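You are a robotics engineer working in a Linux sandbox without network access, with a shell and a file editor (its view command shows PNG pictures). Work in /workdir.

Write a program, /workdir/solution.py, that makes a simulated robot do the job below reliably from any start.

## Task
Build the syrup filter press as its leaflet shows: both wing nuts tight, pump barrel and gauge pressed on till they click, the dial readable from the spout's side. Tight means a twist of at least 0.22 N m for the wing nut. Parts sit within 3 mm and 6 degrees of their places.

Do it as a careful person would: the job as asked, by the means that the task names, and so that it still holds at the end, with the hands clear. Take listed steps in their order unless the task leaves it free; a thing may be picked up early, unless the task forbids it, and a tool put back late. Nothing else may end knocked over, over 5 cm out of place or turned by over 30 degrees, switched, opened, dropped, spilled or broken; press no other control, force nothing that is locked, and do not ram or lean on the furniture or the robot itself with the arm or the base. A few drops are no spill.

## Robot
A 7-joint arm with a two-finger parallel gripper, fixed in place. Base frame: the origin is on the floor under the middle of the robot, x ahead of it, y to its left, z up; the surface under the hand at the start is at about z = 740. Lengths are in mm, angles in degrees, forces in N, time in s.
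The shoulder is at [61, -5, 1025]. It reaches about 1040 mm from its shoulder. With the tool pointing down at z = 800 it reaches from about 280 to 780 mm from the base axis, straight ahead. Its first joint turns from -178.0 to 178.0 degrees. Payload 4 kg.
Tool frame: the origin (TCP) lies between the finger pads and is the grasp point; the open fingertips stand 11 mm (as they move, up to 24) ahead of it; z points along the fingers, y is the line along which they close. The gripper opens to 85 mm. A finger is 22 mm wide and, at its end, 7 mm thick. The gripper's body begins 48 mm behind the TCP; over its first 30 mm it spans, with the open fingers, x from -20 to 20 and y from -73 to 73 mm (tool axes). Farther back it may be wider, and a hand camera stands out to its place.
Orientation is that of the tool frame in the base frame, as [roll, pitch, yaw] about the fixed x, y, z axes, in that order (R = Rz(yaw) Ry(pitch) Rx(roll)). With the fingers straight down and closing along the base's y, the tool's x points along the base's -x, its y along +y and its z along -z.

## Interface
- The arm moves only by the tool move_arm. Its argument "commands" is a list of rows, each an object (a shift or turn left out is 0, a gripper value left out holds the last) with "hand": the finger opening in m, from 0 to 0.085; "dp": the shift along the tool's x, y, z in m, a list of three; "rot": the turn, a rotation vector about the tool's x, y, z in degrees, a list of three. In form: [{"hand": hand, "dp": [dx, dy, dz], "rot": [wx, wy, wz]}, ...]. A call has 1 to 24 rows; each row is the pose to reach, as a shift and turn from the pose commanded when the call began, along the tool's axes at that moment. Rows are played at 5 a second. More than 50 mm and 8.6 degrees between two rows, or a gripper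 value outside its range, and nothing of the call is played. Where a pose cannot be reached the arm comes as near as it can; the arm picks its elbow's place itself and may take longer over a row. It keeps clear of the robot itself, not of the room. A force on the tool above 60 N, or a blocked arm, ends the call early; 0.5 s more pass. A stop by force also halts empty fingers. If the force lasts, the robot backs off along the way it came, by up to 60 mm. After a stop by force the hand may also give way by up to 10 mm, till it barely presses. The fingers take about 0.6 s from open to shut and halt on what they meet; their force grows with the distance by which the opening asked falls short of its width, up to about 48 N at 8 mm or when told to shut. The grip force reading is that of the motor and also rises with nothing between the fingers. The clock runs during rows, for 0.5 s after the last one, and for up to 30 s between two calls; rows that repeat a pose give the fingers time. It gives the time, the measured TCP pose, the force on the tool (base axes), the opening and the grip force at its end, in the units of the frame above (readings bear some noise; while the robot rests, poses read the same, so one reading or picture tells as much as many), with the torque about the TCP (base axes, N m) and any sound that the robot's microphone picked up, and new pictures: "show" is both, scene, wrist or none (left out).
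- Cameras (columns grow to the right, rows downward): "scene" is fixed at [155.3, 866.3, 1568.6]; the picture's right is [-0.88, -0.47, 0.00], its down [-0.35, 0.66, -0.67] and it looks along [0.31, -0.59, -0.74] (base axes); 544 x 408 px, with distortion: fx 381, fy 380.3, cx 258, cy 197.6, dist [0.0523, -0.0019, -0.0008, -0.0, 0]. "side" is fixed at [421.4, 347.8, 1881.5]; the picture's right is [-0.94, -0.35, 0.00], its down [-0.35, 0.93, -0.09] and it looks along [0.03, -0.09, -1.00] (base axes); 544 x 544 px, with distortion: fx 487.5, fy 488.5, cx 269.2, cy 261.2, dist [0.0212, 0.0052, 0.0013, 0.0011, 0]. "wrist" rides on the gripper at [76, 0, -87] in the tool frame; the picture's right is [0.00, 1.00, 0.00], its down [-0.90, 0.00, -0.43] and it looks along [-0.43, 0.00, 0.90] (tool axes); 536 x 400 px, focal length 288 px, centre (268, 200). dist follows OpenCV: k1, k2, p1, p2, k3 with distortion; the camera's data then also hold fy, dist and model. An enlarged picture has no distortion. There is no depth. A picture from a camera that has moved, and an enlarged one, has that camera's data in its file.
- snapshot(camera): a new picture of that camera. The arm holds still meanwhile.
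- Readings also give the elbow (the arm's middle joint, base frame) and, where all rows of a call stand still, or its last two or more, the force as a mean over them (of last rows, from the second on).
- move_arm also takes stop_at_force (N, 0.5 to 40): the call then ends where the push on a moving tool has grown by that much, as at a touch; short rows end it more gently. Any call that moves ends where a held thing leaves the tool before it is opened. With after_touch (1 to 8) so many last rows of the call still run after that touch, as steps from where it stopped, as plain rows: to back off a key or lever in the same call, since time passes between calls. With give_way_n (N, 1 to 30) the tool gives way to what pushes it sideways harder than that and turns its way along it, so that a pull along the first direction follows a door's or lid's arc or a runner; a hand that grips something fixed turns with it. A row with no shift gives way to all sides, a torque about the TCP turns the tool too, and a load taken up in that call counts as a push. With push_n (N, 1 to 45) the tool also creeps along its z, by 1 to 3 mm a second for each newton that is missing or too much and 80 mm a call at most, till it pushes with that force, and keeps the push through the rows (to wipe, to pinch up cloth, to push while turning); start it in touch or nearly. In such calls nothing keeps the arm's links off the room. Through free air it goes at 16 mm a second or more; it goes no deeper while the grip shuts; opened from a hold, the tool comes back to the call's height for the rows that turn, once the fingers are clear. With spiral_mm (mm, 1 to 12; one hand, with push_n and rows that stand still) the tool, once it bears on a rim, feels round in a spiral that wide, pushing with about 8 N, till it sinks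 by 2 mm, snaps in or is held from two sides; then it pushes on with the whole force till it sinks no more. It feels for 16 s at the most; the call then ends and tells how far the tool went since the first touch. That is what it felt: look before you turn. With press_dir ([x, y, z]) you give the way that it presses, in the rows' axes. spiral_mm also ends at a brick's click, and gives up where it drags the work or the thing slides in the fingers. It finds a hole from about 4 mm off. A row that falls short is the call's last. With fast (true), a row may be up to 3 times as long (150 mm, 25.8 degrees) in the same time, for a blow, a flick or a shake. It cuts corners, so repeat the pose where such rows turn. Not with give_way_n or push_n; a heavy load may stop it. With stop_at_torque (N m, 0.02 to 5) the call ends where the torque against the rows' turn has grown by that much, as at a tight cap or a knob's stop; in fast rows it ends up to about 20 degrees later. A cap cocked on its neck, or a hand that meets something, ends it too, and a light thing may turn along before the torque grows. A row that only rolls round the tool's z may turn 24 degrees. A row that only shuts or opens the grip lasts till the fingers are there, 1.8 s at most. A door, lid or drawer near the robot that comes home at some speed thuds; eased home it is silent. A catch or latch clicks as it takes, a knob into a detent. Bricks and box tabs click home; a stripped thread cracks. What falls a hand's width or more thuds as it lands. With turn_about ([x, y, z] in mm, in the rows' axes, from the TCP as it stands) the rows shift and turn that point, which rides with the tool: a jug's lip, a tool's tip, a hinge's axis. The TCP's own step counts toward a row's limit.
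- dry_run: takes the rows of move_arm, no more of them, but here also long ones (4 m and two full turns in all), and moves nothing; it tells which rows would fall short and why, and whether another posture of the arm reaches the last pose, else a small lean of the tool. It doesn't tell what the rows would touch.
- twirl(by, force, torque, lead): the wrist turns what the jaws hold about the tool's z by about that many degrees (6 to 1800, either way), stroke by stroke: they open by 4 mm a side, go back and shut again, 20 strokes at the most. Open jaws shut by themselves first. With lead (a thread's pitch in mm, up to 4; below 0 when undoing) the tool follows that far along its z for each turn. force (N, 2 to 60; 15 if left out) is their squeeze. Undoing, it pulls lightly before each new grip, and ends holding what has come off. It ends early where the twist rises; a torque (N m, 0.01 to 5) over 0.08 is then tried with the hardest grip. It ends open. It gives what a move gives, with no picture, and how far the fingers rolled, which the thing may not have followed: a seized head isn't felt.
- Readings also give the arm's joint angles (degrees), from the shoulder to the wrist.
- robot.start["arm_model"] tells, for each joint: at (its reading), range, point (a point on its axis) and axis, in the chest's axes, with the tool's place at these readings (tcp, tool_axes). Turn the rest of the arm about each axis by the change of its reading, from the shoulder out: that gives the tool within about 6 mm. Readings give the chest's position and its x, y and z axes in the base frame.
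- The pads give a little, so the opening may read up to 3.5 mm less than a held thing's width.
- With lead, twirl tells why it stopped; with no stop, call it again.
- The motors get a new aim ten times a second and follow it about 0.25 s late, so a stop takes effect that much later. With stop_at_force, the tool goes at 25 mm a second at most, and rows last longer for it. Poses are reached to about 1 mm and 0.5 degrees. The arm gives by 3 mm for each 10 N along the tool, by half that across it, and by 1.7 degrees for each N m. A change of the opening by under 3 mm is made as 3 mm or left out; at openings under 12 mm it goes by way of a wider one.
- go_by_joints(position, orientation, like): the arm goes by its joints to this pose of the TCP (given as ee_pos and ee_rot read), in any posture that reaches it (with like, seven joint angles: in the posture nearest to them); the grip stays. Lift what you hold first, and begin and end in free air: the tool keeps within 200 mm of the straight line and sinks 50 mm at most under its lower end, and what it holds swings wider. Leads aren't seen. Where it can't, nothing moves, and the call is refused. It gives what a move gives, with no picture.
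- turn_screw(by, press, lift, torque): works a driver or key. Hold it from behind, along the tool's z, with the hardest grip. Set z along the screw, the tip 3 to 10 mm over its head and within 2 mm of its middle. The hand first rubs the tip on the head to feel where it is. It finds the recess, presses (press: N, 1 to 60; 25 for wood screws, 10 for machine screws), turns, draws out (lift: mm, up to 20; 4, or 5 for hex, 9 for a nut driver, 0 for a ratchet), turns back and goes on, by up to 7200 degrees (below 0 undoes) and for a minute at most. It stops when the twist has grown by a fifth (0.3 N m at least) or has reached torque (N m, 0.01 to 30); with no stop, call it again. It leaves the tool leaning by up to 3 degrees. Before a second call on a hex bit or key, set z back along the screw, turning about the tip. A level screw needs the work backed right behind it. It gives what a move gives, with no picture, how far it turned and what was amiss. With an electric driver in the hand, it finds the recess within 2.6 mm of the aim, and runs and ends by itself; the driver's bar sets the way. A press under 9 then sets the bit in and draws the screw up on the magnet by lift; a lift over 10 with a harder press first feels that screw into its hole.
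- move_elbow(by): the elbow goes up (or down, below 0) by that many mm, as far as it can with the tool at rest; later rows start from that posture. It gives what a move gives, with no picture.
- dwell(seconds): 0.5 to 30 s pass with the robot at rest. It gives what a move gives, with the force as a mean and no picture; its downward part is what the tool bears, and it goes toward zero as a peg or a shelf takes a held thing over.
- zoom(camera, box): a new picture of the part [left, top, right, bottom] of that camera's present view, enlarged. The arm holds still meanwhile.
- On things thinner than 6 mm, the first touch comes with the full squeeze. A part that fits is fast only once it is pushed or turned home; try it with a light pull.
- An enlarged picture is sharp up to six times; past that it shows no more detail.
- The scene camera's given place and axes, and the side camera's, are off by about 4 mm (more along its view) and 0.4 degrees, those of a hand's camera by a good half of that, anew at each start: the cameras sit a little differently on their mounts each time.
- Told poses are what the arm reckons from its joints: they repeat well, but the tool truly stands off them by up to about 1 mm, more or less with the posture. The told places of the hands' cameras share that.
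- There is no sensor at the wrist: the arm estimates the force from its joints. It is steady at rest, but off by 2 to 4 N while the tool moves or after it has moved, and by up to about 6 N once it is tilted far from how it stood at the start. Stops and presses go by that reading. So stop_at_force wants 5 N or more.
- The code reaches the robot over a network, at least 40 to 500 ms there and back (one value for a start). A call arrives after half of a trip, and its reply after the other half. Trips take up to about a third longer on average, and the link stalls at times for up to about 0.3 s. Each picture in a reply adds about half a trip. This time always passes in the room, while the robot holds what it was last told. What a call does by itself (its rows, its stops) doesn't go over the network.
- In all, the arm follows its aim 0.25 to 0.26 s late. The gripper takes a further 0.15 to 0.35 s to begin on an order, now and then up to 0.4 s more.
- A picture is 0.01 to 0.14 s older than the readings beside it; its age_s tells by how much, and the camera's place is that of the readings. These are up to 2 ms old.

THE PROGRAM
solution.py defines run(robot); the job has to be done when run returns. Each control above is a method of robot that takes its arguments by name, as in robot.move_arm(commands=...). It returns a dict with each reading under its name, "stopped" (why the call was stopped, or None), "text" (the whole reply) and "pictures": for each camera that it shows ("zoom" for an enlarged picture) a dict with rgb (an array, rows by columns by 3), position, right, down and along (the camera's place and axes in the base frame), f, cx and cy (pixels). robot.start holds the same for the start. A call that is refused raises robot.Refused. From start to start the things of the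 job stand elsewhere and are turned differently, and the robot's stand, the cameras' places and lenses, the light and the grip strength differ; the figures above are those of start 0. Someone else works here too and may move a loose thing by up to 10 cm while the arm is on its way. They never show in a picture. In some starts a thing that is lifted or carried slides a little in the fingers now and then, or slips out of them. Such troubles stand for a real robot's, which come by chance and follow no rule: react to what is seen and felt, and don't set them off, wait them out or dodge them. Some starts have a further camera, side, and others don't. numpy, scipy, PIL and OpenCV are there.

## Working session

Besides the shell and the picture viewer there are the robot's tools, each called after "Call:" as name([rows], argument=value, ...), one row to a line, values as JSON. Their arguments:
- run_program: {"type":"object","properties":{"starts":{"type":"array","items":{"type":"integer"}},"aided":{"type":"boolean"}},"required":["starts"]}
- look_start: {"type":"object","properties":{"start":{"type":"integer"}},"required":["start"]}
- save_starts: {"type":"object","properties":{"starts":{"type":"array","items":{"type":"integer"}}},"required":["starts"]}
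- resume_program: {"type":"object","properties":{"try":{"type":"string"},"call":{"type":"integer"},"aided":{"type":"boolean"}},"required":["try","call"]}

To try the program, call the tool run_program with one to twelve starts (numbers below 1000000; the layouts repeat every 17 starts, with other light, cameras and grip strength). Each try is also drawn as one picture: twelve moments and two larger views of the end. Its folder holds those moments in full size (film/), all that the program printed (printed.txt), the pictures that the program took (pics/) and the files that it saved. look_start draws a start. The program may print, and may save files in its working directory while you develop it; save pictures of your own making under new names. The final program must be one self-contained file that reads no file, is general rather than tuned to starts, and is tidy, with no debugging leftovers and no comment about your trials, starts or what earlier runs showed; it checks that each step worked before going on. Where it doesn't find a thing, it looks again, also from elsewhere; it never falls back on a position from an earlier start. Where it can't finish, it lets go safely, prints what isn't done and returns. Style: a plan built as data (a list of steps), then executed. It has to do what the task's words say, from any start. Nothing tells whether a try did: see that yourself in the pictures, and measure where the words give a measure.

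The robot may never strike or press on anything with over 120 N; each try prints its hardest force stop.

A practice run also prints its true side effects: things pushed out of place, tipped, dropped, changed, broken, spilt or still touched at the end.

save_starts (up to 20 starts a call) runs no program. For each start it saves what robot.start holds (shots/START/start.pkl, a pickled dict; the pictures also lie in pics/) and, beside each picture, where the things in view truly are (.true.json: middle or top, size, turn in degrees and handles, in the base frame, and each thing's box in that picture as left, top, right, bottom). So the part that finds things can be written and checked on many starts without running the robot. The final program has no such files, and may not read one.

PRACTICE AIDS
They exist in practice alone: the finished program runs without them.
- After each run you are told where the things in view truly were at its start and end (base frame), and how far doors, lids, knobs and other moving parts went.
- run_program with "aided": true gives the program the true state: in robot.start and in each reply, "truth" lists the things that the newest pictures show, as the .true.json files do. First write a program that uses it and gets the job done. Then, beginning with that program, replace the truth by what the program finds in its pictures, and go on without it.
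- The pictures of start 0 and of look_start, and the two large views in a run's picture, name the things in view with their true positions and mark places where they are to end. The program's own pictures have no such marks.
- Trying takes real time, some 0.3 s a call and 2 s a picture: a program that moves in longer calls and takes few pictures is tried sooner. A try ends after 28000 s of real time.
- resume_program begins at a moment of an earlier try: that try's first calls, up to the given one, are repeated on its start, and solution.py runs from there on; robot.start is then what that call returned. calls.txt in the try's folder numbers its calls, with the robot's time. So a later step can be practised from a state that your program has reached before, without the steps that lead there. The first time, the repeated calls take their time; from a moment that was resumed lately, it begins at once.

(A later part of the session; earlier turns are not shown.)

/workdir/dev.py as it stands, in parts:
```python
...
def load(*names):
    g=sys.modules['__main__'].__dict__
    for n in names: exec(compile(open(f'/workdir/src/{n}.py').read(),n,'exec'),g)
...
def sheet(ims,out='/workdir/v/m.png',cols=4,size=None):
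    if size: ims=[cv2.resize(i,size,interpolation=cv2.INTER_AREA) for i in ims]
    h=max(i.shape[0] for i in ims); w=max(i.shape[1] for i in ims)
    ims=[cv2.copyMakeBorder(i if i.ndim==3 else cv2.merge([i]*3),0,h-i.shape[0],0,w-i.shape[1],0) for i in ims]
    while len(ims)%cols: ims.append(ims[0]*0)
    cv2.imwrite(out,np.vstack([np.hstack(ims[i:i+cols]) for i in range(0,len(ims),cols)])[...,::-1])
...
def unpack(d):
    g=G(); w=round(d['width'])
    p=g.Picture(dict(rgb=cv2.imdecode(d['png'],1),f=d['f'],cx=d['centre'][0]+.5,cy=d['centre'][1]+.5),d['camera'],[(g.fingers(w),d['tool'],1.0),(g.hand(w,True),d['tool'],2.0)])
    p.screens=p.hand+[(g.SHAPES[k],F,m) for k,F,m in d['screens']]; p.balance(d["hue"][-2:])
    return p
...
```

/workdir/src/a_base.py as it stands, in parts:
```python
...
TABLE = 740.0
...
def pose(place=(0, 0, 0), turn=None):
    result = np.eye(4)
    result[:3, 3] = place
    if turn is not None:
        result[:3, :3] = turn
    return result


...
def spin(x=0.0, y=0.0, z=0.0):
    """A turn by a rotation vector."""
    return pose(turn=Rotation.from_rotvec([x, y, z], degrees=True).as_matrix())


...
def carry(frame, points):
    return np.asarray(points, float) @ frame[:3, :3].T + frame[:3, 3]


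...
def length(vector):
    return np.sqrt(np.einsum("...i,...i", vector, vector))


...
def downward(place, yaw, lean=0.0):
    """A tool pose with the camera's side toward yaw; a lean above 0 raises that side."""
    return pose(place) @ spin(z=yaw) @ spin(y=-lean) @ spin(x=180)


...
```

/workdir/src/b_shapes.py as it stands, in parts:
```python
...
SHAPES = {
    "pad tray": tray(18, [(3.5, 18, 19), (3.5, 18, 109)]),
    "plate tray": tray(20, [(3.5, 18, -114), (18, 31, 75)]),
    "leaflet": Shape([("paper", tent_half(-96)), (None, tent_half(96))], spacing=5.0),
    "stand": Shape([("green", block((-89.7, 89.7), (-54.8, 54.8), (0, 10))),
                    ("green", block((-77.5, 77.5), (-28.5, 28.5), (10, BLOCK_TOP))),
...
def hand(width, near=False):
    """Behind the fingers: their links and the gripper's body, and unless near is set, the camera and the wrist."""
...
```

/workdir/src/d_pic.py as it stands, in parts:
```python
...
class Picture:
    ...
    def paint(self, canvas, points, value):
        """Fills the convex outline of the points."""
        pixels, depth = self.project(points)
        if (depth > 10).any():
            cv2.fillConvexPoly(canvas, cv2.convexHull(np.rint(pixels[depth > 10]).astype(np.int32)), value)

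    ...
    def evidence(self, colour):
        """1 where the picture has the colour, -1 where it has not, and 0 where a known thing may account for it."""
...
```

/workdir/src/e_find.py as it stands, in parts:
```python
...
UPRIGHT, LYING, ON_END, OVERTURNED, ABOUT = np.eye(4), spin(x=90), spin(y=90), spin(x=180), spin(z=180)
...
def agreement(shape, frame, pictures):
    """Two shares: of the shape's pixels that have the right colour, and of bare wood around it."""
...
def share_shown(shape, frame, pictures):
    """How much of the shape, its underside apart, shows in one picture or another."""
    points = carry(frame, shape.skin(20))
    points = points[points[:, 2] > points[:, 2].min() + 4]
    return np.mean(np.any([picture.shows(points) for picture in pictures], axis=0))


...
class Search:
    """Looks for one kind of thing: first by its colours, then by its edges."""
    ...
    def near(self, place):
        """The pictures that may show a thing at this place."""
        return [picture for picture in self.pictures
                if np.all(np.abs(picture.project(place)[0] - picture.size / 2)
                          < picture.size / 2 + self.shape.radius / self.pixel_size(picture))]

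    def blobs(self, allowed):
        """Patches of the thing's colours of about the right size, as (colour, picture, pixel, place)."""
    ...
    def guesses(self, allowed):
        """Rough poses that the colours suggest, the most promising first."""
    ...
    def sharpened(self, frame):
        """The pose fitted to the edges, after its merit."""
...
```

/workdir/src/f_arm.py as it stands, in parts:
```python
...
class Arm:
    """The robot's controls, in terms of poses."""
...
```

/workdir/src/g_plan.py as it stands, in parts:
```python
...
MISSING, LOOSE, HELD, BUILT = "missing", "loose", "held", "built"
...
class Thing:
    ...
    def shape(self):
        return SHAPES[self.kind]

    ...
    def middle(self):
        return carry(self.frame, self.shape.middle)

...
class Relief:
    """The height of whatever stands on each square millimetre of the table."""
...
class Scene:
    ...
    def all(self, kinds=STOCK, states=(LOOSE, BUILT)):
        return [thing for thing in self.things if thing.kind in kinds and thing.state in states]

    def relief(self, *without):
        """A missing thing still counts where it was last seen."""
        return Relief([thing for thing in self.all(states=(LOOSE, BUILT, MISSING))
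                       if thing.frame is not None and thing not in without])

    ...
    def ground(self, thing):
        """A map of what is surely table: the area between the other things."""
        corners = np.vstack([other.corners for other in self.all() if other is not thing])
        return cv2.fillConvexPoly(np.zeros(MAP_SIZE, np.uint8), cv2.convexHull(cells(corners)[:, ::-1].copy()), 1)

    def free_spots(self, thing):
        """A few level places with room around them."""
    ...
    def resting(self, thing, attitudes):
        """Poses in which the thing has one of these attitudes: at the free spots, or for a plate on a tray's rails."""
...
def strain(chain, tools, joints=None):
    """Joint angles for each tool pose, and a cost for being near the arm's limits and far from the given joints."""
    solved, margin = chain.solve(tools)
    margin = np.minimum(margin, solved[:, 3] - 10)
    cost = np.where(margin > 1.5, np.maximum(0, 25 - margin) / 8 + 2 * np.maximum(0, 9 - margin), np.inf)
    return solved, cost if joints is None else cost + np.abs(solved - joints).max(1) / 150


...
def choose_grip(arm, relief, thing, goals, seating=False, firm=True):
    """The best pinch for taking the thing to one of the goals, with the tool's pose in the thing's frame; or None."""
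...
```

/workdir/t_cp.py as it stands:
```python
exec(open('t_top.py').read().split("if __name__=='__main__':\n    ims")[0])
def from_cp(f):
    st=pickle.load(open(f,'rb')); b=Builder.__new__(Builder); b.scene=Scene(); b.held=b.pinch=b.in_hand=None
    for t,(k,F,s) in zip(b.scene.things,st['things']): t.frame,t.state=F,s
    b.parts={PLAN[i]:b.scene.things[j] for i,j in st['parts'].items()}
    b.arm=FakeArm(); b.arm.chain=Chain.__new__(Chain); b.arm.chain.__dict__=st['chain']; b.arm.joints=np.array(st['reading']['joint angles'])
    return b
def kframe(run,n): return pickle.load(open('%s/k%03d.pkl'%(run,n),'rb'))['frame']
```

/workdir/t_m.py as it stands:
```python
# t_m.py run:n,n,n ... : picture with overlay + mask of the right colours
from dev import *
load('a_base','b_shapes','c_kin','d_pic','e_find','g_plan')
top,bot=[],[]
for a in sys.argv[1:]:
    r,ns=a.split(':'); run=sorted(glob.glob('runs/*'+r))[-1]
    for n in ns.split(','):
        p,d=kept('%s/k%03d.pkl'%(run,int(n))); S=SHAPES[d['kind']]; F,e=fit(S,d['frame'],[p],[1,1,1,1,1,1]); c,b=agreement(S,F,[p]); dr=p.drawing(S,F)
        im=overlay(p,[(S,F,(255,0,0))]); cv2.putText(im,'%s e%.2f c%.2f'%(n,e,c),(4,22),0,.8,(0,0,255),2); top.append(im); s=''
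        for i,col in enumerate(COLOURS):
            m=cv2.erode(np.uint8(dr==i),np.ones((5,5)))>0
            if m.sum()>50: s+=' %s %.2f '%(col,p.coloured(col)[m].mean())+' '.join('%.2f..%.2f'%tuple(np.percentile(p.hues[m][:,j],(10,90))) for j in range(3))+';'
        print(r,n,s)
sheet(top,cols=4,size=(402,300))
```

View /workdir/v/m1.png

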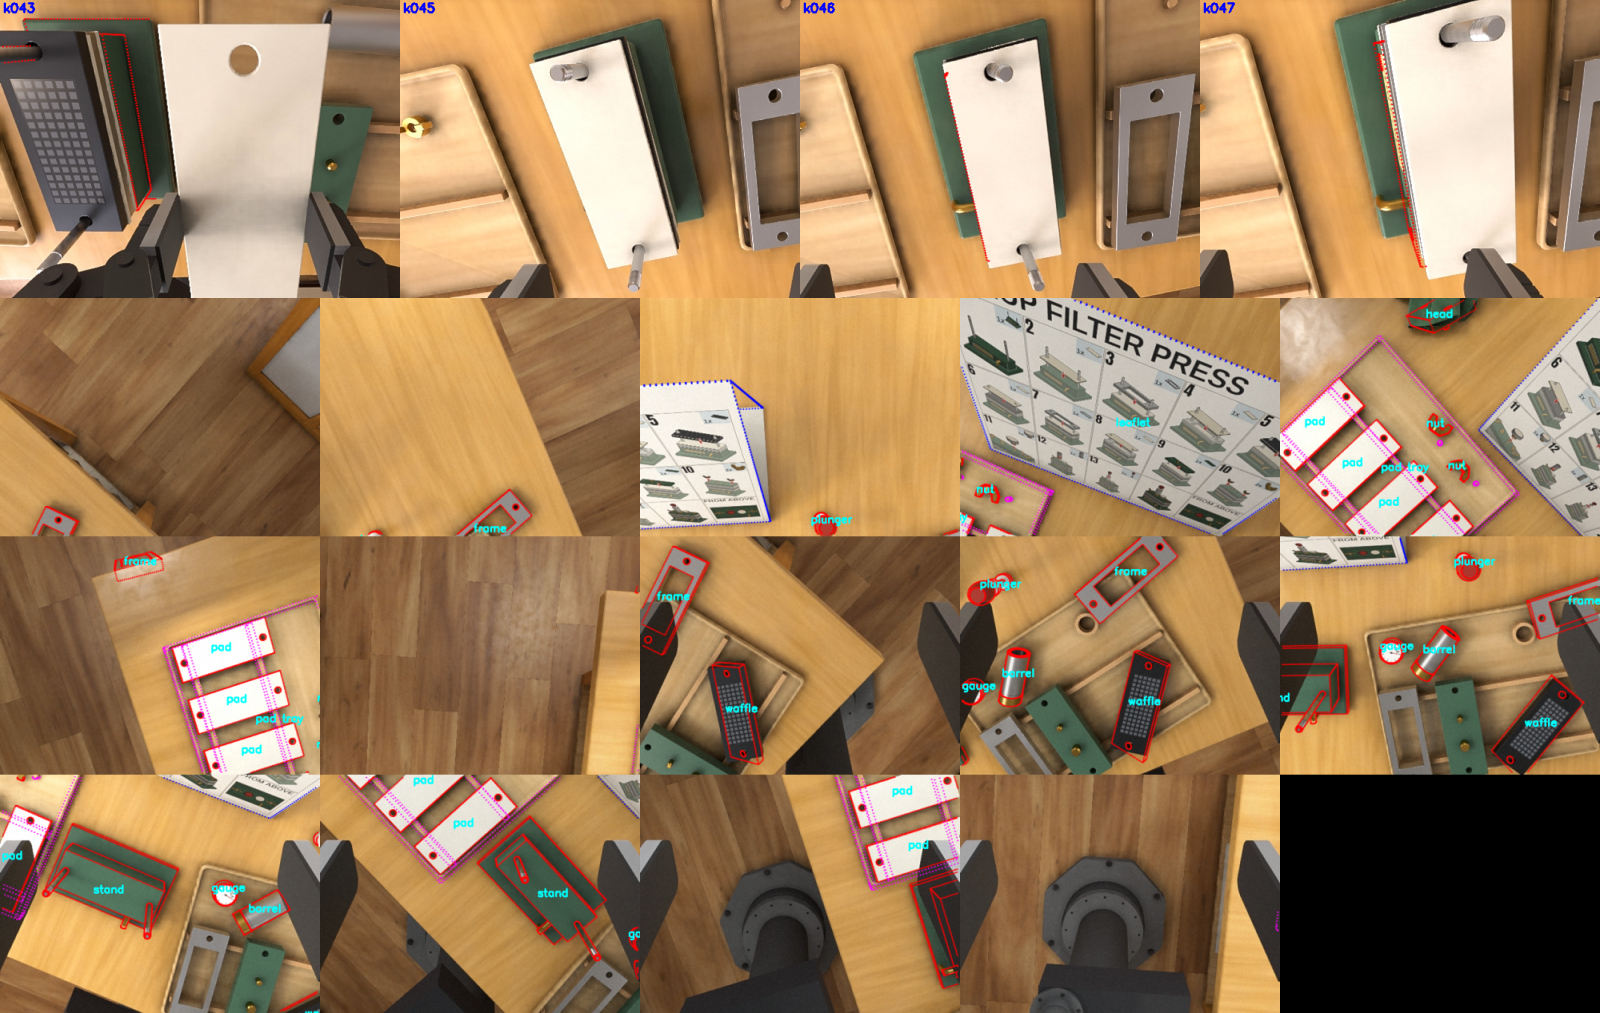

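```bash
cd /workdir && export OMP_NUM_THREADS=1; cat > /tmp/t.py <<'E'
import sys; sys.path.insert(0,'/workdir')
from dev import *
load('a_base','b_shapes','c_kin','d_pic','e_find','g_plan')
d=pickle.load(open('runs/022_start62/s001.pkl','rb')); pics=[unpack(p) for p in d['pics']]
for p in pics: p.screens=list(p.hand)
for k,F in (('frame',pose((322,50,758))@spin(z=10)),('head',pose((337,-36,758))@spin(z=10))):
    S=Search(k,SHAPES[k],pics,Relief([])); m,F2=S.sharpened(F); P=S.near(F[:3,3])
    print(k,m,F2[:3,3],agreement(S.shape,F2,P),share_shown(S.shape,F2,P),[share_shown(S.shape,F2,[p]) for p in P])
    print([(c,pl.round()) for c,_,_,pl in S.blobs(lambda p:length((p-F[:3,3])[:2])<100)])
    print([(round(S.sharpened(g)[0],2),g[:3,3].round()) for g in S.guesses(lambda p:length((p-F[:3,3])[:2])<100)])
ims=[]
for p in pics[3:8:2]:
    ims+=[p.rgb,np.uint8(127+120*p.evidence('grey'))]
sheet(ims[0::2]+ims[1::2],cols=3,size=(402,300))
E
python3 /tmp/t.py
```

```text
frame 0.07713854010791678 [322.61  50.98 758.64] (np.float64(0.9181071141248133), np.float64(0.9805213405900888)) 0.31666666666666665 [np.float64(0.0), np.float64(0.016666666666666666), np.float64(0.3), np.float64(0.31666666666666665), np.float64(0.0), np.float64(0.0)]
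[('grey', array([367.,  59., 760.]))]
[(np.float64(0.06), array([325.,  44., 765.])), (np.float64(0.08), array([317.,  49., 748.]))]
head 0.12703345185224038 [337.24 -36.24 758.73] (np.float64(0.9218720748829953), np.float64(0.991141081581383)) 0.35526315789473684 [np.float64(0.0), np.float64(0.23684210526315788), np.float64(0.35526315789473684), np.float64(0.11842105263157894), np.float64(0.0)]
[('green', array([363., -32., 760.])), ('brass', array([349., -34., 760.]))]
[(np.float64(0.11), array([403., -26., 826.])), (np.float64(0.12), array([335., -30., 765.])), (np.float64(0.14), array([336., -41., 765.])), (np.float64(0.09), array([334., -37., 781.])), (np.float64(0.09), array([335., -37., 781.])), (np.float64(0.13), array([328., -32., 748.])), (np.float64(0.06), array([351., -35., 811.])), (np.float64(0.06), array([352., -41., 811.]))]
```

View /workdir/v/m.png

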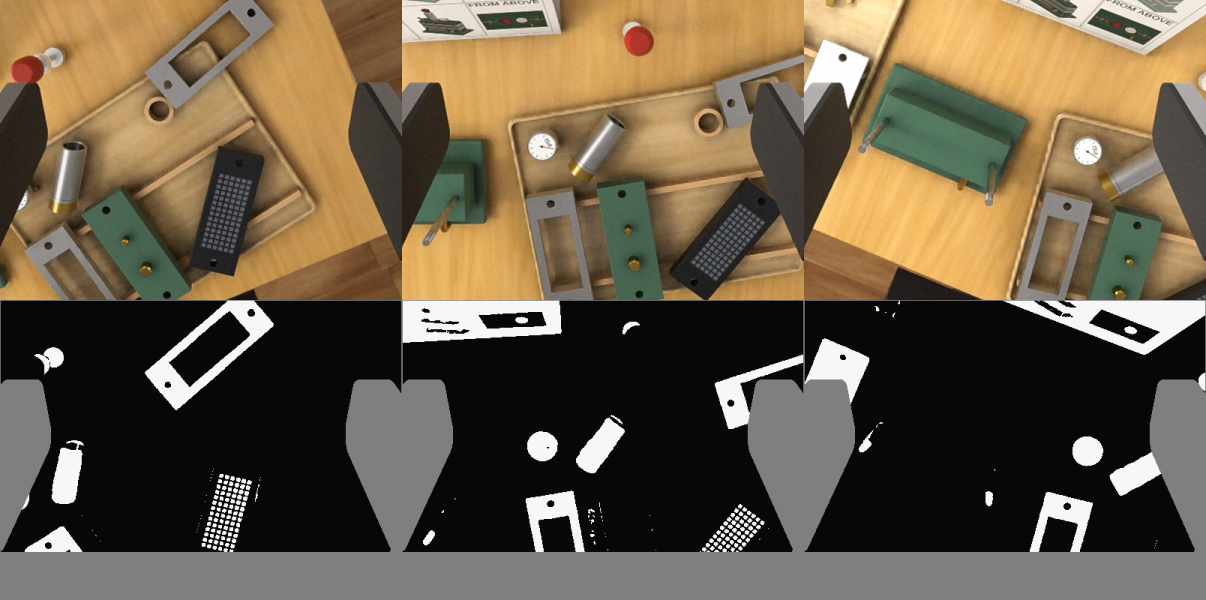

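```bash
cd /workdir && export OMP_NUM_THREADS=1; cat > /tmp/t.py <<'E'
import sys; sys.path.insert(0,'/workdir')
from dev import *
load('a_base','b_shapes','c_kin','d_pic','e_find','f_arm','g_plan')
ims=[]
for s in (0,5,11):
    st=pickle.load(open('shots/%d/start.pkl'%s,'rb'))
    class R: start=st
    a=Arm(R); p=a.view; im=p.rgb.copy()
    for sol in hand(85,True).solids:
        c=np.zeros(im.shape[:2],'u1'); p.paint(c,carry(a.tool,sol.hull_points),1); im[cv2.morphologyEx(c,cv2.MORPH_GRADIENT,np.ones((2,2)))>0]=(255,0,0)
    ims.append(im)
    for r in (560,510,440):
        T=pose(a.chain.foot)@downward((r,0,TABLE+430),0,20); p.camera=T@a.mount
        print(r,p.ground(np.array([[268,383.],[268,0]]),TABLE+30)[:,0].round(),strain(a.chain,T[None]),end=' ')
    print(a.mount[:3,3])
sheet(ims,cols=3,size=(402,300))
E
python3 /tmp/t.py | cut -c1-250; grep -h mount runs/022*/log.txt | cut -c12-
```

```text
560 [264. 943.] (array([[-0.15, 19.8 ,  0.  , 62.83, -0.06, 77.37,  0.18]]), array([0.])) 510 [214. 893.] (array([[-0.17, 12.48,  0.  , 72.88, -0.07, 74.63,  0.21]]), array([0.])) 440 [144. 823.] (array([[-0.21,  2.77,  0.  , 84.32, -0.09, 72.91,  0.
560 [267. 947.] (array([[-0.19, 19.78,  0.  , 62.89, -0.06, 77.33,  0.19]]), array([0.])) 510 [217. 897.] (array([[-0.22, 12.46,  0.  , 72.94, -0.07, 74.6 ,  0.22]]), array([0.])) 440 [147. 827.] (array([[-0.26,  2.75,  0.  , 84.37, -0.09, 72.87,  0.
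560 [266. 946.] (array([[-0.16, 19.78,  0.  , 62.94, -0.06, 77.29,  0.18]]), array([0.])) 510 [216. 896.] (array([[-0.18, 12.47,  0.  , 72.98, -0.07, 74.56,  0.21]]), array([0.])) 440 [146. 826.] (array([[-0.22,  2.76,  0.  , 84.41, -0.08, 72.84,  0.
 [75.0 1.8 -89.1] [-19.6 -19.7 88.7]
 [76.1 -0.2 -88.5] [-19.9 -19.7 88.4]
 [74.3 -0.3 -86.1] [-19.6 -19.8 88.3]
 [78.9 2.7 -83.6] [-19.5 -19.9 88.4]
 [72.1 3.1 -85.8] [-20.1 -20.0 88.5]
 [72.7 -0.7 -84.6] [-20.0 -19.6 88.6]
 [75.4 1.7 -86.4] [-20.1 -20.0 88.5]
 [74.6 0.1 -84.1] [-19.9 -19.9 88.4]
 [75.5 -0.1 -91.6] [-20.2 -20.0 88.3]
 [72.1 0.5 -84.4] [-19.8 -20.0 88.4]
 [75.5 -0.8 -87.7] [-20.1 -20.3 88.2]
 [73.4 0.9 -87.5] [-19.9 -20.0 88.4]
```

View /workdir/v/m.png

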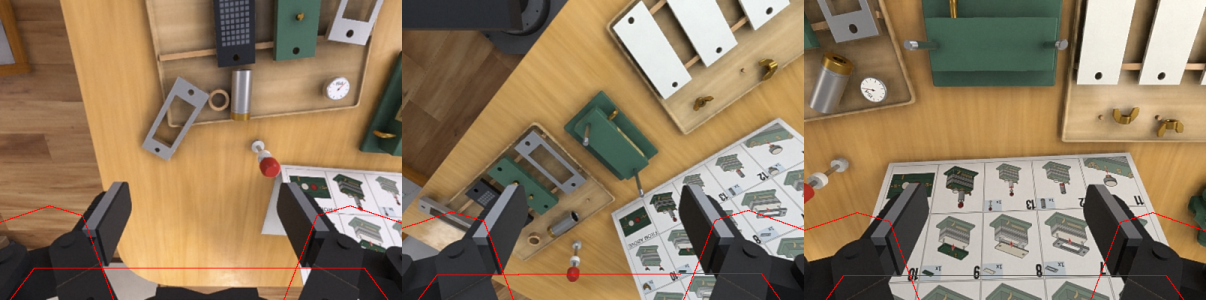

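```bash
cd /workdir && awk '$1>=1365 && $1<=1520' runs/022_start53/log.txt | grep -v "tray\|CHECK\| grip " | cut -c1-110 | head -42; echo; awk '$1>=1640' runs/022_start58/log.txt | grep "search barrel.*k[0-9]*$\| grip barrel\|down \|TROUBLE\|push barrel" | awk '/ grip /{g=$1" grip "$4" "$5" "$7; next} {if(g)print g; g=""; print}' | cut -c1-72 | head -24 | paste - -
```

```text
 1369 measure gauge 0.69 [0.1 -0.0 -1.1] [0.0 -0.2 1.2] k122
 1371 measure gauge 0.54 [-0.3 -0.6 -0.3] [-0.4 0.1 -0.3] k123
 1379 gripped 35.50 56.80 [-1.0 2.3 2.5]
 1380 held gauge 0.49 [1.3 -0.5 -2.8] [-0.6 -1.4 -5.0] k124
 1389 measure stand 0.64 [-0.0 0.1 0.3] [0.0 0.1 -0.1] k125
 1389 measure head 0.76 [-0.7 0.4 -0.5] [0.1 -0.0 0.2] k126
 1392 held gauge 0.56 [3.2 0.7 -1.8] [-0.2 7.2 -0.8] k127
 1397 over [-0.0 -0.6 4.4] [-0.3 0.3 -0.0] [-2.3 1.6 4.3]
 1398 slide TOUCH [-0.1 -0.5 16.5] [-2.2 2.4 2.0]
 1403 spiral it sank and bears again, or is h [0.3 -3.9 7.0] [-0.6 0.3 1.2]
 1405 slide TOUCH [-0.1 -0.0 7.0] [-0.9 0.7 3.3]
 1413 spiral it sank and bears again, or is h [-0.5 0.1 6.6] [1.7 -0.6 2.2]
 1414 slide TOUCH [0.6 -0.3 6.7] [-2.3 0.7 0.6]
 1423 spiral it sank and bears again, or is h [-0.1 0.4 6.5] [-1.1 0.9 1.5]
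 1424 slide TOUCH [0.2 -0.2 6.6] [-0.3 -1.0 2.2]
 1432 spiral it sank and bears again, or is h [0.1 0.4 6.5] [1.0 1.4 0.6]
 1432 TROUBLE the gauge does not slide down
 1442 measure stand 0.61 [-0.2 -0.1 0.4] [0.0 0.1 -0.1] k128
 1442 measure head 0.70 [0.0 0.4 -0.1] [0.1 -0.0 0.1] k129
 1445 held gauge 0.65 [-2.6 -1.0 2.5] [2.0 -2.0 1.0] k130
 1450 over [0.4 0.2 4.0] [-0.0 -0.1 0.3] [0.1 0.2 -0.7]
 1452 slide TOUCH [0.9 -0.3 4.0] [-0.3 -2.2 1.1]
 1460 search gauge 0.73 [491.0 154.7 862.9] 0.33 k131 k132
 1460 sits gauge [0.2 -0.2 2.6] 3.29 0.33
 1468 touch TOUCH [0.5 0.1 -0.3] [-0.8 2.3 -0.4]
 1470 push 10 [0.4 -0.1 -0.5] [-2.8 2.0 11.5] 13.70
 1472 push 15 [0.6 0.0 -0.6] [-4.9 0.7 15.3] 13.90
 1473 push 20 [0.6 0.0 -0.6] [-6.5 0.5 20.8] 13.90
 1475 push 25 [0.6 -0.1 -0.7] [-6.4 0.7 25.8] 13.90
 1477 push 30 [0.6 -0.1 -0.7] [-7.4 0.6 29.6] 14.40
 1479 push 35 [0.5 -0.2 -0.9] [-8.8 0.0 34.8] 14.40
 1480    HEARD snap
 1480 push 40 [0.4 -0.1 -1.8] [-11.7 -1.6 41.1] 14.80
 1484 up [-0.4 -0.2 8.3] [-1.0 1.6 -2.3] 13.70
 1488 measure stand 0.75 [0.3 0.4 -0.2] [0.1 0.1 0.1] k133
 1488 measure gauge 0.77 [-0.2 -0.3 -1.2] [-0.2 0.0 0.4] k134
 1488 sits gauge [0.0 -0.5 1.3] 2.89 0.15
 1488 ===== pump barrel
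 1498 search barrel 0.51 [461.5 -157.4 761.3] 89.66 k135 k136
 1498 sits pump barrel [-31.2 -356.6 -100.2] 89.66 89.66
 1510 measure barrel 0.50 [0.3 0.3 0.4] [-0.6 -1.7 -0.5] k137
 1513 measure barrel 0.57 [-0.1 0.2 -0.3] [0.1 -0.0 -0.3] k138

 1662 search barrel 0.29 [574.3 365.6 756.2] 90.12 k146 k147	1682 grip 33 True 0.00
 1721 down TOUCH [-0.3 0.1 0.1] [1.0 -0.3 1.5] slant 0.45	 1730 search barrel 0.34 [586.5 365.8 757.0] 89.22 k152 k153
1737 grip 33 True 0.00	 1776 down TOUCH [0.1 -0.4 0.5] [0.3 0.6 1.7] slant 1.08
 1785 search barrel 0.32 [587.3 366.1 756.4] 88.14 k158 k159	1793 grip 33 True 0.00
 1830 down TOUCH [0.1 0.3 -0.1] [1.6 -0.7 1.2] slant 0.32	 1839 search barrel 0.34 [587.8 366.2 757.3] 89.10 k164 k165
1846 grip 33 True 0.00	 1884 down TOUCH [0.4 0.1 -0.3] [0.7 -0.4 2.4] slant 0.10
 1893 search barrel 0.34 [587.7 366.0 756.8] 89.67 k170 k171	1899 grip 33 True 0.00
 1938 down TOUCH [0.5 -0.0 -0.0] [-0.3 -0.8 1.4] slant 0.45	 1947 search barrel 0.33 [587.5 366.1 757.4] 88.82 k176 k177
1954 grip 33 True 0.00	 1994 down TOUCH [0.0 0.5 -0.2] [-0.1 -0.8 1.5] slant 0.41
 2004 search barrel 0.34 [586.8 366.3 756.7] 89.46 k182 k183	2011 grip 33 True 0.00
 2050 down TOUCH [0.2 0.9 0.1] [0.9 -0.2 0.3] slant 1.55	 2059 search barrel 0.31 [586.9 366.0 758.5] 88.95 k188 k189
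2067 grip 33 True 0.00	 2105 down TOUCH [0.5 -0.1 -0.2] [0.7 0.3 0.9] slant 0.57
```

```bash
cd /workdir && export OMP_NUM_THREADS=1; cat > /tmp/t.py <<'E'
import sys; sys.path.insert(0,'/workdir')
exec(open('t_cp.py').read())
b=from_cp('runs/022_start58/cp_11.pkl'); t=b.scene.all(('barrel',))[0]; t.frame=kframe('runs/022_start58',153); t.state=LOOSE
sp=b.scene.free_spots(t); print(np.array(sp))
R=b.scene.relief(t); up=b.scene.resting(t,[UPRIGHT]); print(len(up),choose_grip(b.arm,R,t,up))
for s in sp:
    G0=[g for g in b.scene.resting(t,[pose(turn=t.frame[:3,:3])]) if length((carry(g,t.shape.middle)-s)[:2])<2]
    t0=time.time(); print(s,[int(choose_grip(b.arm,R,Thing('barrel',g),up) is not None) for g in G0],time.time()-t0)
im=top(b,t,half=200,s=1)
for s in sp: cv2.circle(im,(int(s[1]-t.middle[1]+200),int(s[0]-t.middle[0]+200)),5,(255,255,255),-1)
sheet([im],cols=1,out='v/m1.png',size=(300,300))
E
python3 /tmp/t.py; python3 t_m.py 022_start53:123,124,127,130 | cut -c1-150;  python3 -c "
import cv2,numpy as np
cv2.imwrite('v/m1.png',np.hstack([cv2.imread('v/m1.png'),cv2.imread('v/m.png')]))"
```

```text
[[583. 406. 740.]
 [478. 306. 746.]
 [338. 552. 740.]
 [616. 344. 740.]]
48 None
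[583. 406. 740.] [0, 0, 1, 1, 1, 0, 1, 1, 1, 0, 0, 0] 3.2221732139587402
[478. 306. 746.] [1, 1, 1, 1, 1, 1, 0, 0, 0, 0, 0, 1] 2.166449785232544
[338. 552. 740.] [1, 1, 1, 0, 0, 0, 0, 1, 1, 0, 0, 0] 1.341322422027588
[616. 344. 740.] [1, 1, 1, 1, 0, 0, 1, 1, 1, 0, 0, 1] 3.1514265537261963
022_start53 123  dial 0.96 0.34..0.63 -0.26..-0.25 0.48..0.50; steel 0.50 -0.33..0.39 -0.25..-0.05 0.14..0.50;
022_start53 124  dial 0.96 0.05..0.45 -0.27..-0.24 0.48..0.50; steel 0.26 -0.63..0.06 -0.25..-0.04 0.11..0.50;
022_start53 127  dial 0.96 -0.04..0.34 -0.27..-0.25 0.48..0.51; steel 0.53 -0.85..0.21 -0.26..-0.04 0.09..0.51;
022_start53 130  dial 0.97 -0.01..0.38 -0.27..-0.25 0.48..0.51; steel 0.49 -0.86..0.17 -0.25..-0.06 0.14..0.51;
```

View /workdir/v/m1.png

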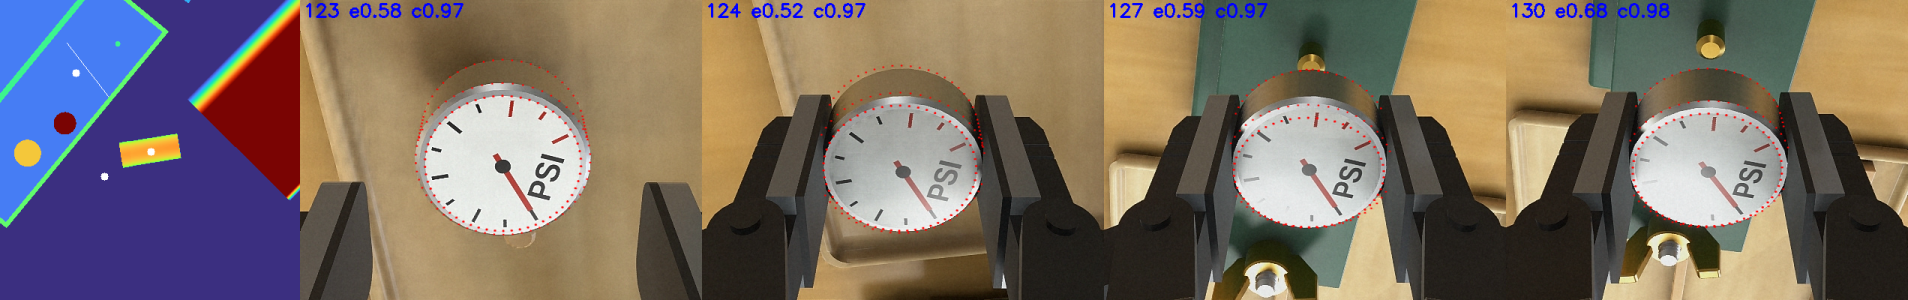

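```bash
cd /workdir; wc -l src/*.py; cat build.sh; cat src/a_base.py src/b_shapes.py
```

```text
   96 src/a_base.py
  242 src/b_shapes.py
   58 src/c_kin.py
  181 src/d_pic.py
  201 src/e_find.py
  115 src/f_arm.py
  423 src/g_plan.py
  308 src/h_hand.py
  295 src/i_build.py
 1919 total
#!/bin/bash
# usage: build.sh [extra files]
cd /workdir; cat src/*.py "$@" > solution.py; python3 -c "import ast;ast.parse(open('solution.py').read())"
"""Builds the syrup filter press: finds the parts with the hand camera, then works through PLAN."""
from dataclasses import dataclass, field
from functools import cache

import cv2
import numpy as np
from scipy.spatial import ConvexHull, KDTree
from scipy.spatial.transform import Rotation

# Lengths are in mm and angles in degrees. A pose is a 4 x 4 matrix in the base frame.

UP = np.array([0.0, 0.0, 1.0])
TABLE = 740.0


class Trouble(Exception):
    """A step did not work out; it may be tried again."""


# ---------------------------------------------------------------- poses

def pose(place=(0, 0, 0), turn=None):
    result = np.eye(4)
    result[:3, 3] = place
    if turn is not None:
        result[:3, :3] = turn
    return result


def shift(x=0.0, y=0.0, z=0.0):
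    return pose((x, y, z))


def spin(x=0.0, y=0.0, z=0.0):
    """A turn by a rotation vector."""
    return pose(turn=Rotation.from_rotvec([x, y, z], degrees=True).as_matrix())


def inverse(frame):
    return pose(-frame[:3, :3].T @ frame[:3, 3], frame[:3, :3].T)


def carry(frame, points):
    return np.asarray(points, float) @ frame[:3, :3].T + frame[:3, 3]


def turn_of(frame):
    return Rotation.from_matrix(frame[:3, :3]).as_rotvec(degrees=True)


def heading(vector):
    return np.degrees(np.arctan2(vector[1], vector[0]))


def angle(a, b):
    return np.degrees(np.arccos(np.clip(unit(a) @ unit(b), -1, 1)))


def wrap(degrees):
    return (degrees + 180) % 360 - 180


def length(vector):
    return np.sqrt(np.einsum("...i,...i", vector, vector))


def unit(vector):
    return np.asarray(vector, float) / np.maximum(length(vector), 1e-9)[..., None]


def between(a, b, share):
    """The pose at that share of the way from a to b."""
    turn = spin(*share * turn_of(inverse(a) @ b))
    return pose(a[:3, 3] + share * (b[:3, 3] - a[:3, 3]), (a @ turn)[:3, :3])


def apart(a, b):
    """The distance and the angle between two poses."""
    return length((a - b)[:3, 3]), length(turn_of(inverse(a) @ b))


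def levelled(frame):
    return pose(frame[:3, 3]) @ spin(z=heading(frame[:3, 0]))


def downward(place, yaw, lean=0.0):
    """A tool pose with the camera's side toward yaw; a lean above 0 raises that side."""
    return pose(place) @ spin(z=yaw) @ spin(y=-lean) @ spin(x=180)


MAP_CORNER, MAP_SIZE = np.array([-300, -800]), (1400, 1900)


def cells(points):
    """Where points lie in a map of the table with one cell for each square millimetre."""
    return np.clip(np.rint(points[..., :2]).astype(np.int32) - MAP_CORNER, 0, np.array(MAP_SIZE) - 1)


# ---------------------------------------------------------------- shapes

def ring(radius, z, at=(0, 0), count=None):
    turns = np.linspace(0, 2 * np.pi, count or int(np.clip(4 * radius, 20, 56)), endpoint=False)
    return np.c_[at[0] + radius * np.cos(turns), at[1] + radius * np.sin(turns), np.full(len(turns), z)]


def block(xs, ys, zs):
    return np.array([(x, y, z) for x in xs for y in ys for z in zs], float)


def turned(profile, at=(0, 0)):
    """Corners of a round body from its (radius, z) profile."""
    count = len(ring(max(radius for radius, _ in profile), 0))
    return np.vstack([ring(radius, z, at, count) for radius, z in profile])


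def spread_along(a, b, spacing):
    count = max(1, round(length(b - a) / spacing))
    return a + (np.arange(count)[:, None] + 0.5) / count * (b - a)


class Solid:
    """A convex body of one colour."""

    def __init__(self, colour, corners):
        self.colour, self.corners = colour, np.asarray(corners, float)
        self.hull = ConvexHull(self.corners)
        self.planes = np.unique(self.hull.equations.round(4), axis=0)
        self.hull_points = np.vstack([self.corners, self.scatter(int(self.hull.area / 1000) + 1)[0]])

    def edges(self, spacing):
        """Rows of: a point on an edge, the edge's direction, and the normals of its two faces."""
        normals = self.hull.equations[:, :3]
        for face, (corners, neighbours) in enumerate(zip(self.hull.simplices, self.hull.neighbors)):
            for opposite, other in enumerate(neighbours):
                if other > face and normals[face] @ normals[other] < 0.99999:
                    a, b = self.corners[np.delete(corners, opposite)]
                    for point in spread_along(a, b, spacing):
                        yield np.r_[point, unit(b - a), normals[face], normals[other]]

    def skin(self, spacing):
        """Points all over the surface."""
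        found = []
        for a, b, c in self.corners[self.hull.simplices]:
            count = int(max(length(b - a), length(c - a), length(c - b)) / spacing) + 1
            u, v = np.mgrid[:count + 1, :count + 1].reshape(2, -1, 1) / count
            found.append((a + u * (b - a) + v * (c - a))[(u + v)[:, 0] < 1.001])
        found = np.vstack(found)
        return found[np.unique(np.round(found / spacing * 1.5), axis=0, return_index=True)[1]]

    def scatter(self, count):
        """Evenly scattered points on the surface, and their normals."""
        a, b, c = self.corners[self.hull.simplices.T]
        areas = np.cumsum(length(np.cross(b - a, c - a)))
        faces = np.searchsorted(areas, (np.arange(count) + 0.5) / count * areas[-1])
        u, v = (np.arange(count) * np.array([[0.7549], [0.5698]]) % 1)[..., None]
        points = a[faces] + np.sqrt(u) * ((1 - v) * (b - a)[faces] + v * (c - a)[faces])
        return points, self.hull.equations[faces, :3]

    def hides(self, eye, points, slack):
        """Which of the points lie behind this body (grown by slack) as seen from the eye."""
        start = self.planes[:, :3] @ eye + self.planes[:, 3] - slack
        rate = (points - eye) @ self.planes[:, :3].T + 1e-9
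        crossing = -start / rate
        enter = np.where(rate < 0, crossing, 0).max(1)
        return enter < np.where(rate > 0, crossing, 1).min(1).clip(max=1)

    def tops(self, frame, places):
        """The height of this body's top over each place, or 0 beside it."""
        planes = self.planes @ inverse(frame)
        rise = planes[:, 2] + 1e-7
        levels = -(places @ planes[:, :2].T + planes[:, 3]) / rise
        top = levels[..., rise > 0].min(-1)
        return np.where(top >= levels[..., rise < 0].max(-1), top, 0)


class Shape:
    """Convex bodies, with marks on their level faces: (colour, closed outline, +1 on top or -1 below)."""

    def __init__(self, solids, marks=(), spacing=1.5):
        self.solids, self.marks = [Solid(*solid) for solid in solids], marks
        rows = [row for solid in self.solids for row in solid.edges(spacing)]
        for _, outline, side in marks:
            for a, b in zip(outline, np.roll(outline, 1, 0)):
                rows += [np.r_[point, unit(b - a), side * UP, side * UP] for point in spread_along(a, b, spacing)]
        self.edges = np.array(rows).reshape(-1, 4, 3)
        facing = (self.edges[:, 2] * self.edges[:, 3]).sum(1)
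        self.sharp = (facing < 0.85) | (facing > 0.999999)
        self.corners = np.vstack([solid.corners for solid in self.solids])
        self.unlike_wood = any(solid.colour not in (None, "wood", "brass", "steel") for solid in self.solids)
        self.middle = (self.corners.min(0) + self.corners.max(0)) / 2
        self.radius = length(self.corners - self.middle).max()

    @cache
    def skin(self, spacing):
        return np.vstack([solid.skin(spacing) for solid in self.solids])

    @cache
    def patches(self):
        """For each colour: points on the faces of that colour, and their normals scaled by the area around them."""
        found, total = {}, sum(solid.hull.area for solid in self.solids)
        for solid in self.solids:
            count = int(60 + (400 + self.radius ** 2 / 25) * solid.hull.area / total)
            points, normals = solid.scatter(count)
            colours = np.full(count, solid.colour)
            for colour, outline, side in self.marks:
                rim = ConvexHull(outline[:, :2]).equations
                inside = (points[:, :2] @ rim[:, :2].T + rim[:, 2]).max(1) < 0
                colours = np.where(inside & (np.abs(points[:, 2] - outline[0, 2]) < 0.01), colour, colours)
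            for point, normal, colour in zip(points, normals, colours):
                if colour and not self.hides(point + 0.6 * normal, point[None] + 0.5 * normal, 0)[0]:
                    found.setdefault(str(colour), []).append([point, normal * solid.hull.area / count])
        return {colour: np.float32(rows).transpose(1, 0, 2) for colour, rows in found.items()}

    def hides(self, eye, points, slack):
        return np.any([solid.hides(eye, points, slack) for solid in self.solids], axis=0)

    def outline(self, eye):
        """Points and directions of the edges that show from the eye, and how plainly: creases less than outlines."""
        points, directions = self.edges[:, 0], self.edges[:, 1]
        faces = np.einsum("nij,nj->ni", self.edges[:, 2:], unit(eye - points))
        shown = (faces.max(1) > 0) & (self.sharp | (faces.min(1) <= 0))
        shown[shown] = ~self.hides(eye, points[shown], -0.15)
        crease = (faces.min(1) > 0) & (np.abs(faces[:, 0] - faces[:, 1]) > 1e-6)
        return points[shown], directions[shown], np.where(crease, 0.4, 1.0)[shown]


def joined(members):
    """One shape from several, each given with its frame."""
    return Shape([(solid.colour, carry(frame, solid.corners)) for shape, frame in members for solid in shape.solids],
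                 [(colour, carry(frame, outline), side) for shape, frame in members for colour, outline, side in shape.marks],
                 spacing=2.5)


# Each part's frame has its origin under its middle and z up, as it sits in the finished press.
# The stand's x points to the spout's end, and the spout is on its -y side.
ROD_X, ROD_TOP, BLOCK_TOP = 66.0, 138.0, 50.0
GAUGE_X, PUMP_X = 23.0, -21.0
PLATE_WIDTH = 58.0
NEEDLE = 225.0  # where the gauge's needle points when the dial reads from -y
THICKNESS = {"pad": 5.0, "frame": 12.0, "waffle": 12.0, "head": 15.0}


def plate(kind, colour, solids=(), window=None):
    top = THICKNESS[kind]
    marks = []
    for z, side in ((top, 1), (0, -1)):
        marks += [(None, ring(5, z, (x, 0)), side) for x in (-ROD_X, ROD_X)]
        if window:
            marks.append((None, block(*window, [z])[[0, 1, 3, 2]], side))
    return Shape([(colour, block((-77.5, 77.5), (-29, 29), (0, top))), *solids], marks, 2.5)


def wing(side):
    profile = [(7, 1), (11.5, 2), (19, 12.1), (19, 23), (11.2, 23), (6.5, 11)]
    return [(side * x, y, z) for x, z in profile for y in (-2.25, 2.25)]


def tent_half(foot):
    """One half of the leaflet, which stands like a tent."""
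    return [(x, y + layer, z) for x in (-210, 210) for y, z in ((foot, 0), (56, 265)) for layer in (-0.5, 0.5)]


def tray(depth, posts):
    """A tray with two rails across it, and posts given as (radius, top, x)."""
    walls = [block((-170, 170), (side * 124, side * 130), (0, depth)) for side in (-1, 1)]
    walls += [block((side * 164, side * 170), (-130, 130), (0, depth)) for side in (-1, 1)]
    rails = [block((-163, 163), (y - 4, y + 4), (6, 18)) for y in (-97, 13)]
    posts = [turned([(radius, 6), (radius, top)], (x, 88)) for radius, top, x in posts]
    return Shape([("wood", corners) for corners in [block((-169, 169), (-129, 129), (0, 6)), *walls, *rails, *posts]],
                 spacing=5.0)


SHAPES = {
    "pad tray": tray(18, [(3.5, 18, 19), (3.5, 18, 109)]),
    "plate tray": tray(20, [(3.5, 18, -114), (18, 31, 75)]),
    "leaflet": Shape([("paper", tent_half(-96)), (None, tent_half(96))], spacing=5.0),
    "stand": Shape([("green", block((-89.7, 89.7), (-54.8, 54.8), (0, 10))),
                    ("green", block((-77.5, 77.5), (-28.5, 28.5), (10, BLOCK_TOP))),
                    *[(None, turned([(4, BLOCK_TOP), (4, ROD_TOP - 1.5), (3, ROD_TOP)], (x, 0))) for x in (-ROD_X, ROD_X)],
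                    ("brass", carry(shift(45, 0, 35) @ spin(x=90), turned([(4, 29), (4, 53)])))], spacing=2.5),
    "pad": plate("pad", "white"),
    "frame": plate("frame", "grey", window=((-49, 49), (-20, 20))),
    "waffle": plate("waffle", "black"),
    "head": plate("head", "green", [("brass", turned([(3.85, 15), (3.85, 25.5), (2.8, 27.3)], (GAUGE_X, 0))),
                                    ("brass", turned([(6.85, 15), (6.85, 24.6), (5.55, 26.4)], (PUMP_X, 0)))]),
    "nut": Shape([("brass", turned([(9, 0), (9, 11)])), ("brass", wing(1)), ("brass", wing(-1))],
                 [(None, ring(4.4, 11), 1), (None, ring(4.4, 0), -1)], 1.0),
    "gauge": Shape([("brass", turned([(8, 0), (8, 13)])), ("grey", turned([(16, 13), (16, 13.2)])),
                    ("steel", turned([(16, 13.2), (18, 15.4), (18, 27.5), (16, 29)]))],
                   [("dial", ring(15.9, 29), 1), (None, ring(4.4, 0), -1)]),
    "barrel": Shape([("brass", turned([(17, 0), (17, 13)])), ("steel", turned([(16.6, 13), (16.6, 78.6)]))],
                    [("grey", ring(16.6, 78.6), 1), (None, ring(14.2, 80), 1), ("black", ring(12.5, 78.6), 1),
                     (None, ring(7, 0), -1)]),
    "plunger": Shape([("pale", turned([(12, 0), (12, 10)])), (None, turned([(4, 10), (4, 78)])),
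                      ("pale", turned([(12, 51), (12, 61)])),
                      ("red", turned([(10, 78), (13.5, 80), (15, 83), (15, 95), (13.5, 100.5), (10, 104)]))]),
}


def fingertip(width):
    """How far the fingertips stand ahead of the TCP at this opening."""
    return np.sqrt(57 ** 2 - (width / 2 - 6) ** 2) - 32.7


def finger_pair(width, profile, layer):
    """Two mirrored bodies from an (x, z) profile at the fingertip, between two distances from the gripping face."""
    return [(None, [(end * x, side * (width / 2 + y), fingertip(width) + z)
                    for x, z in profile for end in (-1, 1) for y in layer]) for side in (-1, 1)]


def pad_profile(margin=0.0):
    turns = np.radians(np.linspace(0, 90, 7))
    return [(11 + margin, -37.5), *zip(6 + margin + 5 * np.cos(turns), 5 * np.sin(turns) - 5)]


def finger_pads(width):
    """The two finger pads, rubber and backing, in the tool frame."""
    return Shape(finger_pair(width, pad_profile(), (0, 1.5)) + finger_pair(width, pad_profile(), (1.5, 6.6)), spacing=1.0)


@cache
def fingers(width, stroke=0.0, margin=0.0):
    """The room that the fingers need to close to this width from stroke further out, with a margin sideways."""
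    return Shape(finger_pair(width, pad_profile(margin), (0, stroke / 2 + 7 + margin))
                 + finger_pair(width, [(8 + margin, -38), (8 + margin, -7)], (0, stroke / 2 + 14 + margin)), spacing=50)


@cache
def hand(width, near=False):
    """Behind the fingers: their links and the gripper's body, and unless near is set, the camera and the wrist."""
    half, tip = width / 2, fingertip(width)
    links = [(half, tip - 38), (half + 15, tip - 33), (half + 32, tip - 45), (64 + width / 8.5, tip - 82),
             (64 + width / 8.5, -100), (10, -100), (10, -70)]
    bodies = [[(x, side * y, z) for x in (-19.5, 19.5) for y, z in links] for side in (-1, 1)]
    bodies += [block((-20, 20), (-45, 45), (-100, -48)), turned([(38, -135), (38, -97)]),
               block((-57, -20), (-20, 20), (-114, -77)), block((63, 101), (-15, 15), (-135, -75)),
               block((0, 80), (-47, 47), (-162, -133)), turned([(46, -360), (46, -135)])]
    return Shape([(None, corners) for corners in (bodies[:3] if near else bodies)], spacing=50)
```

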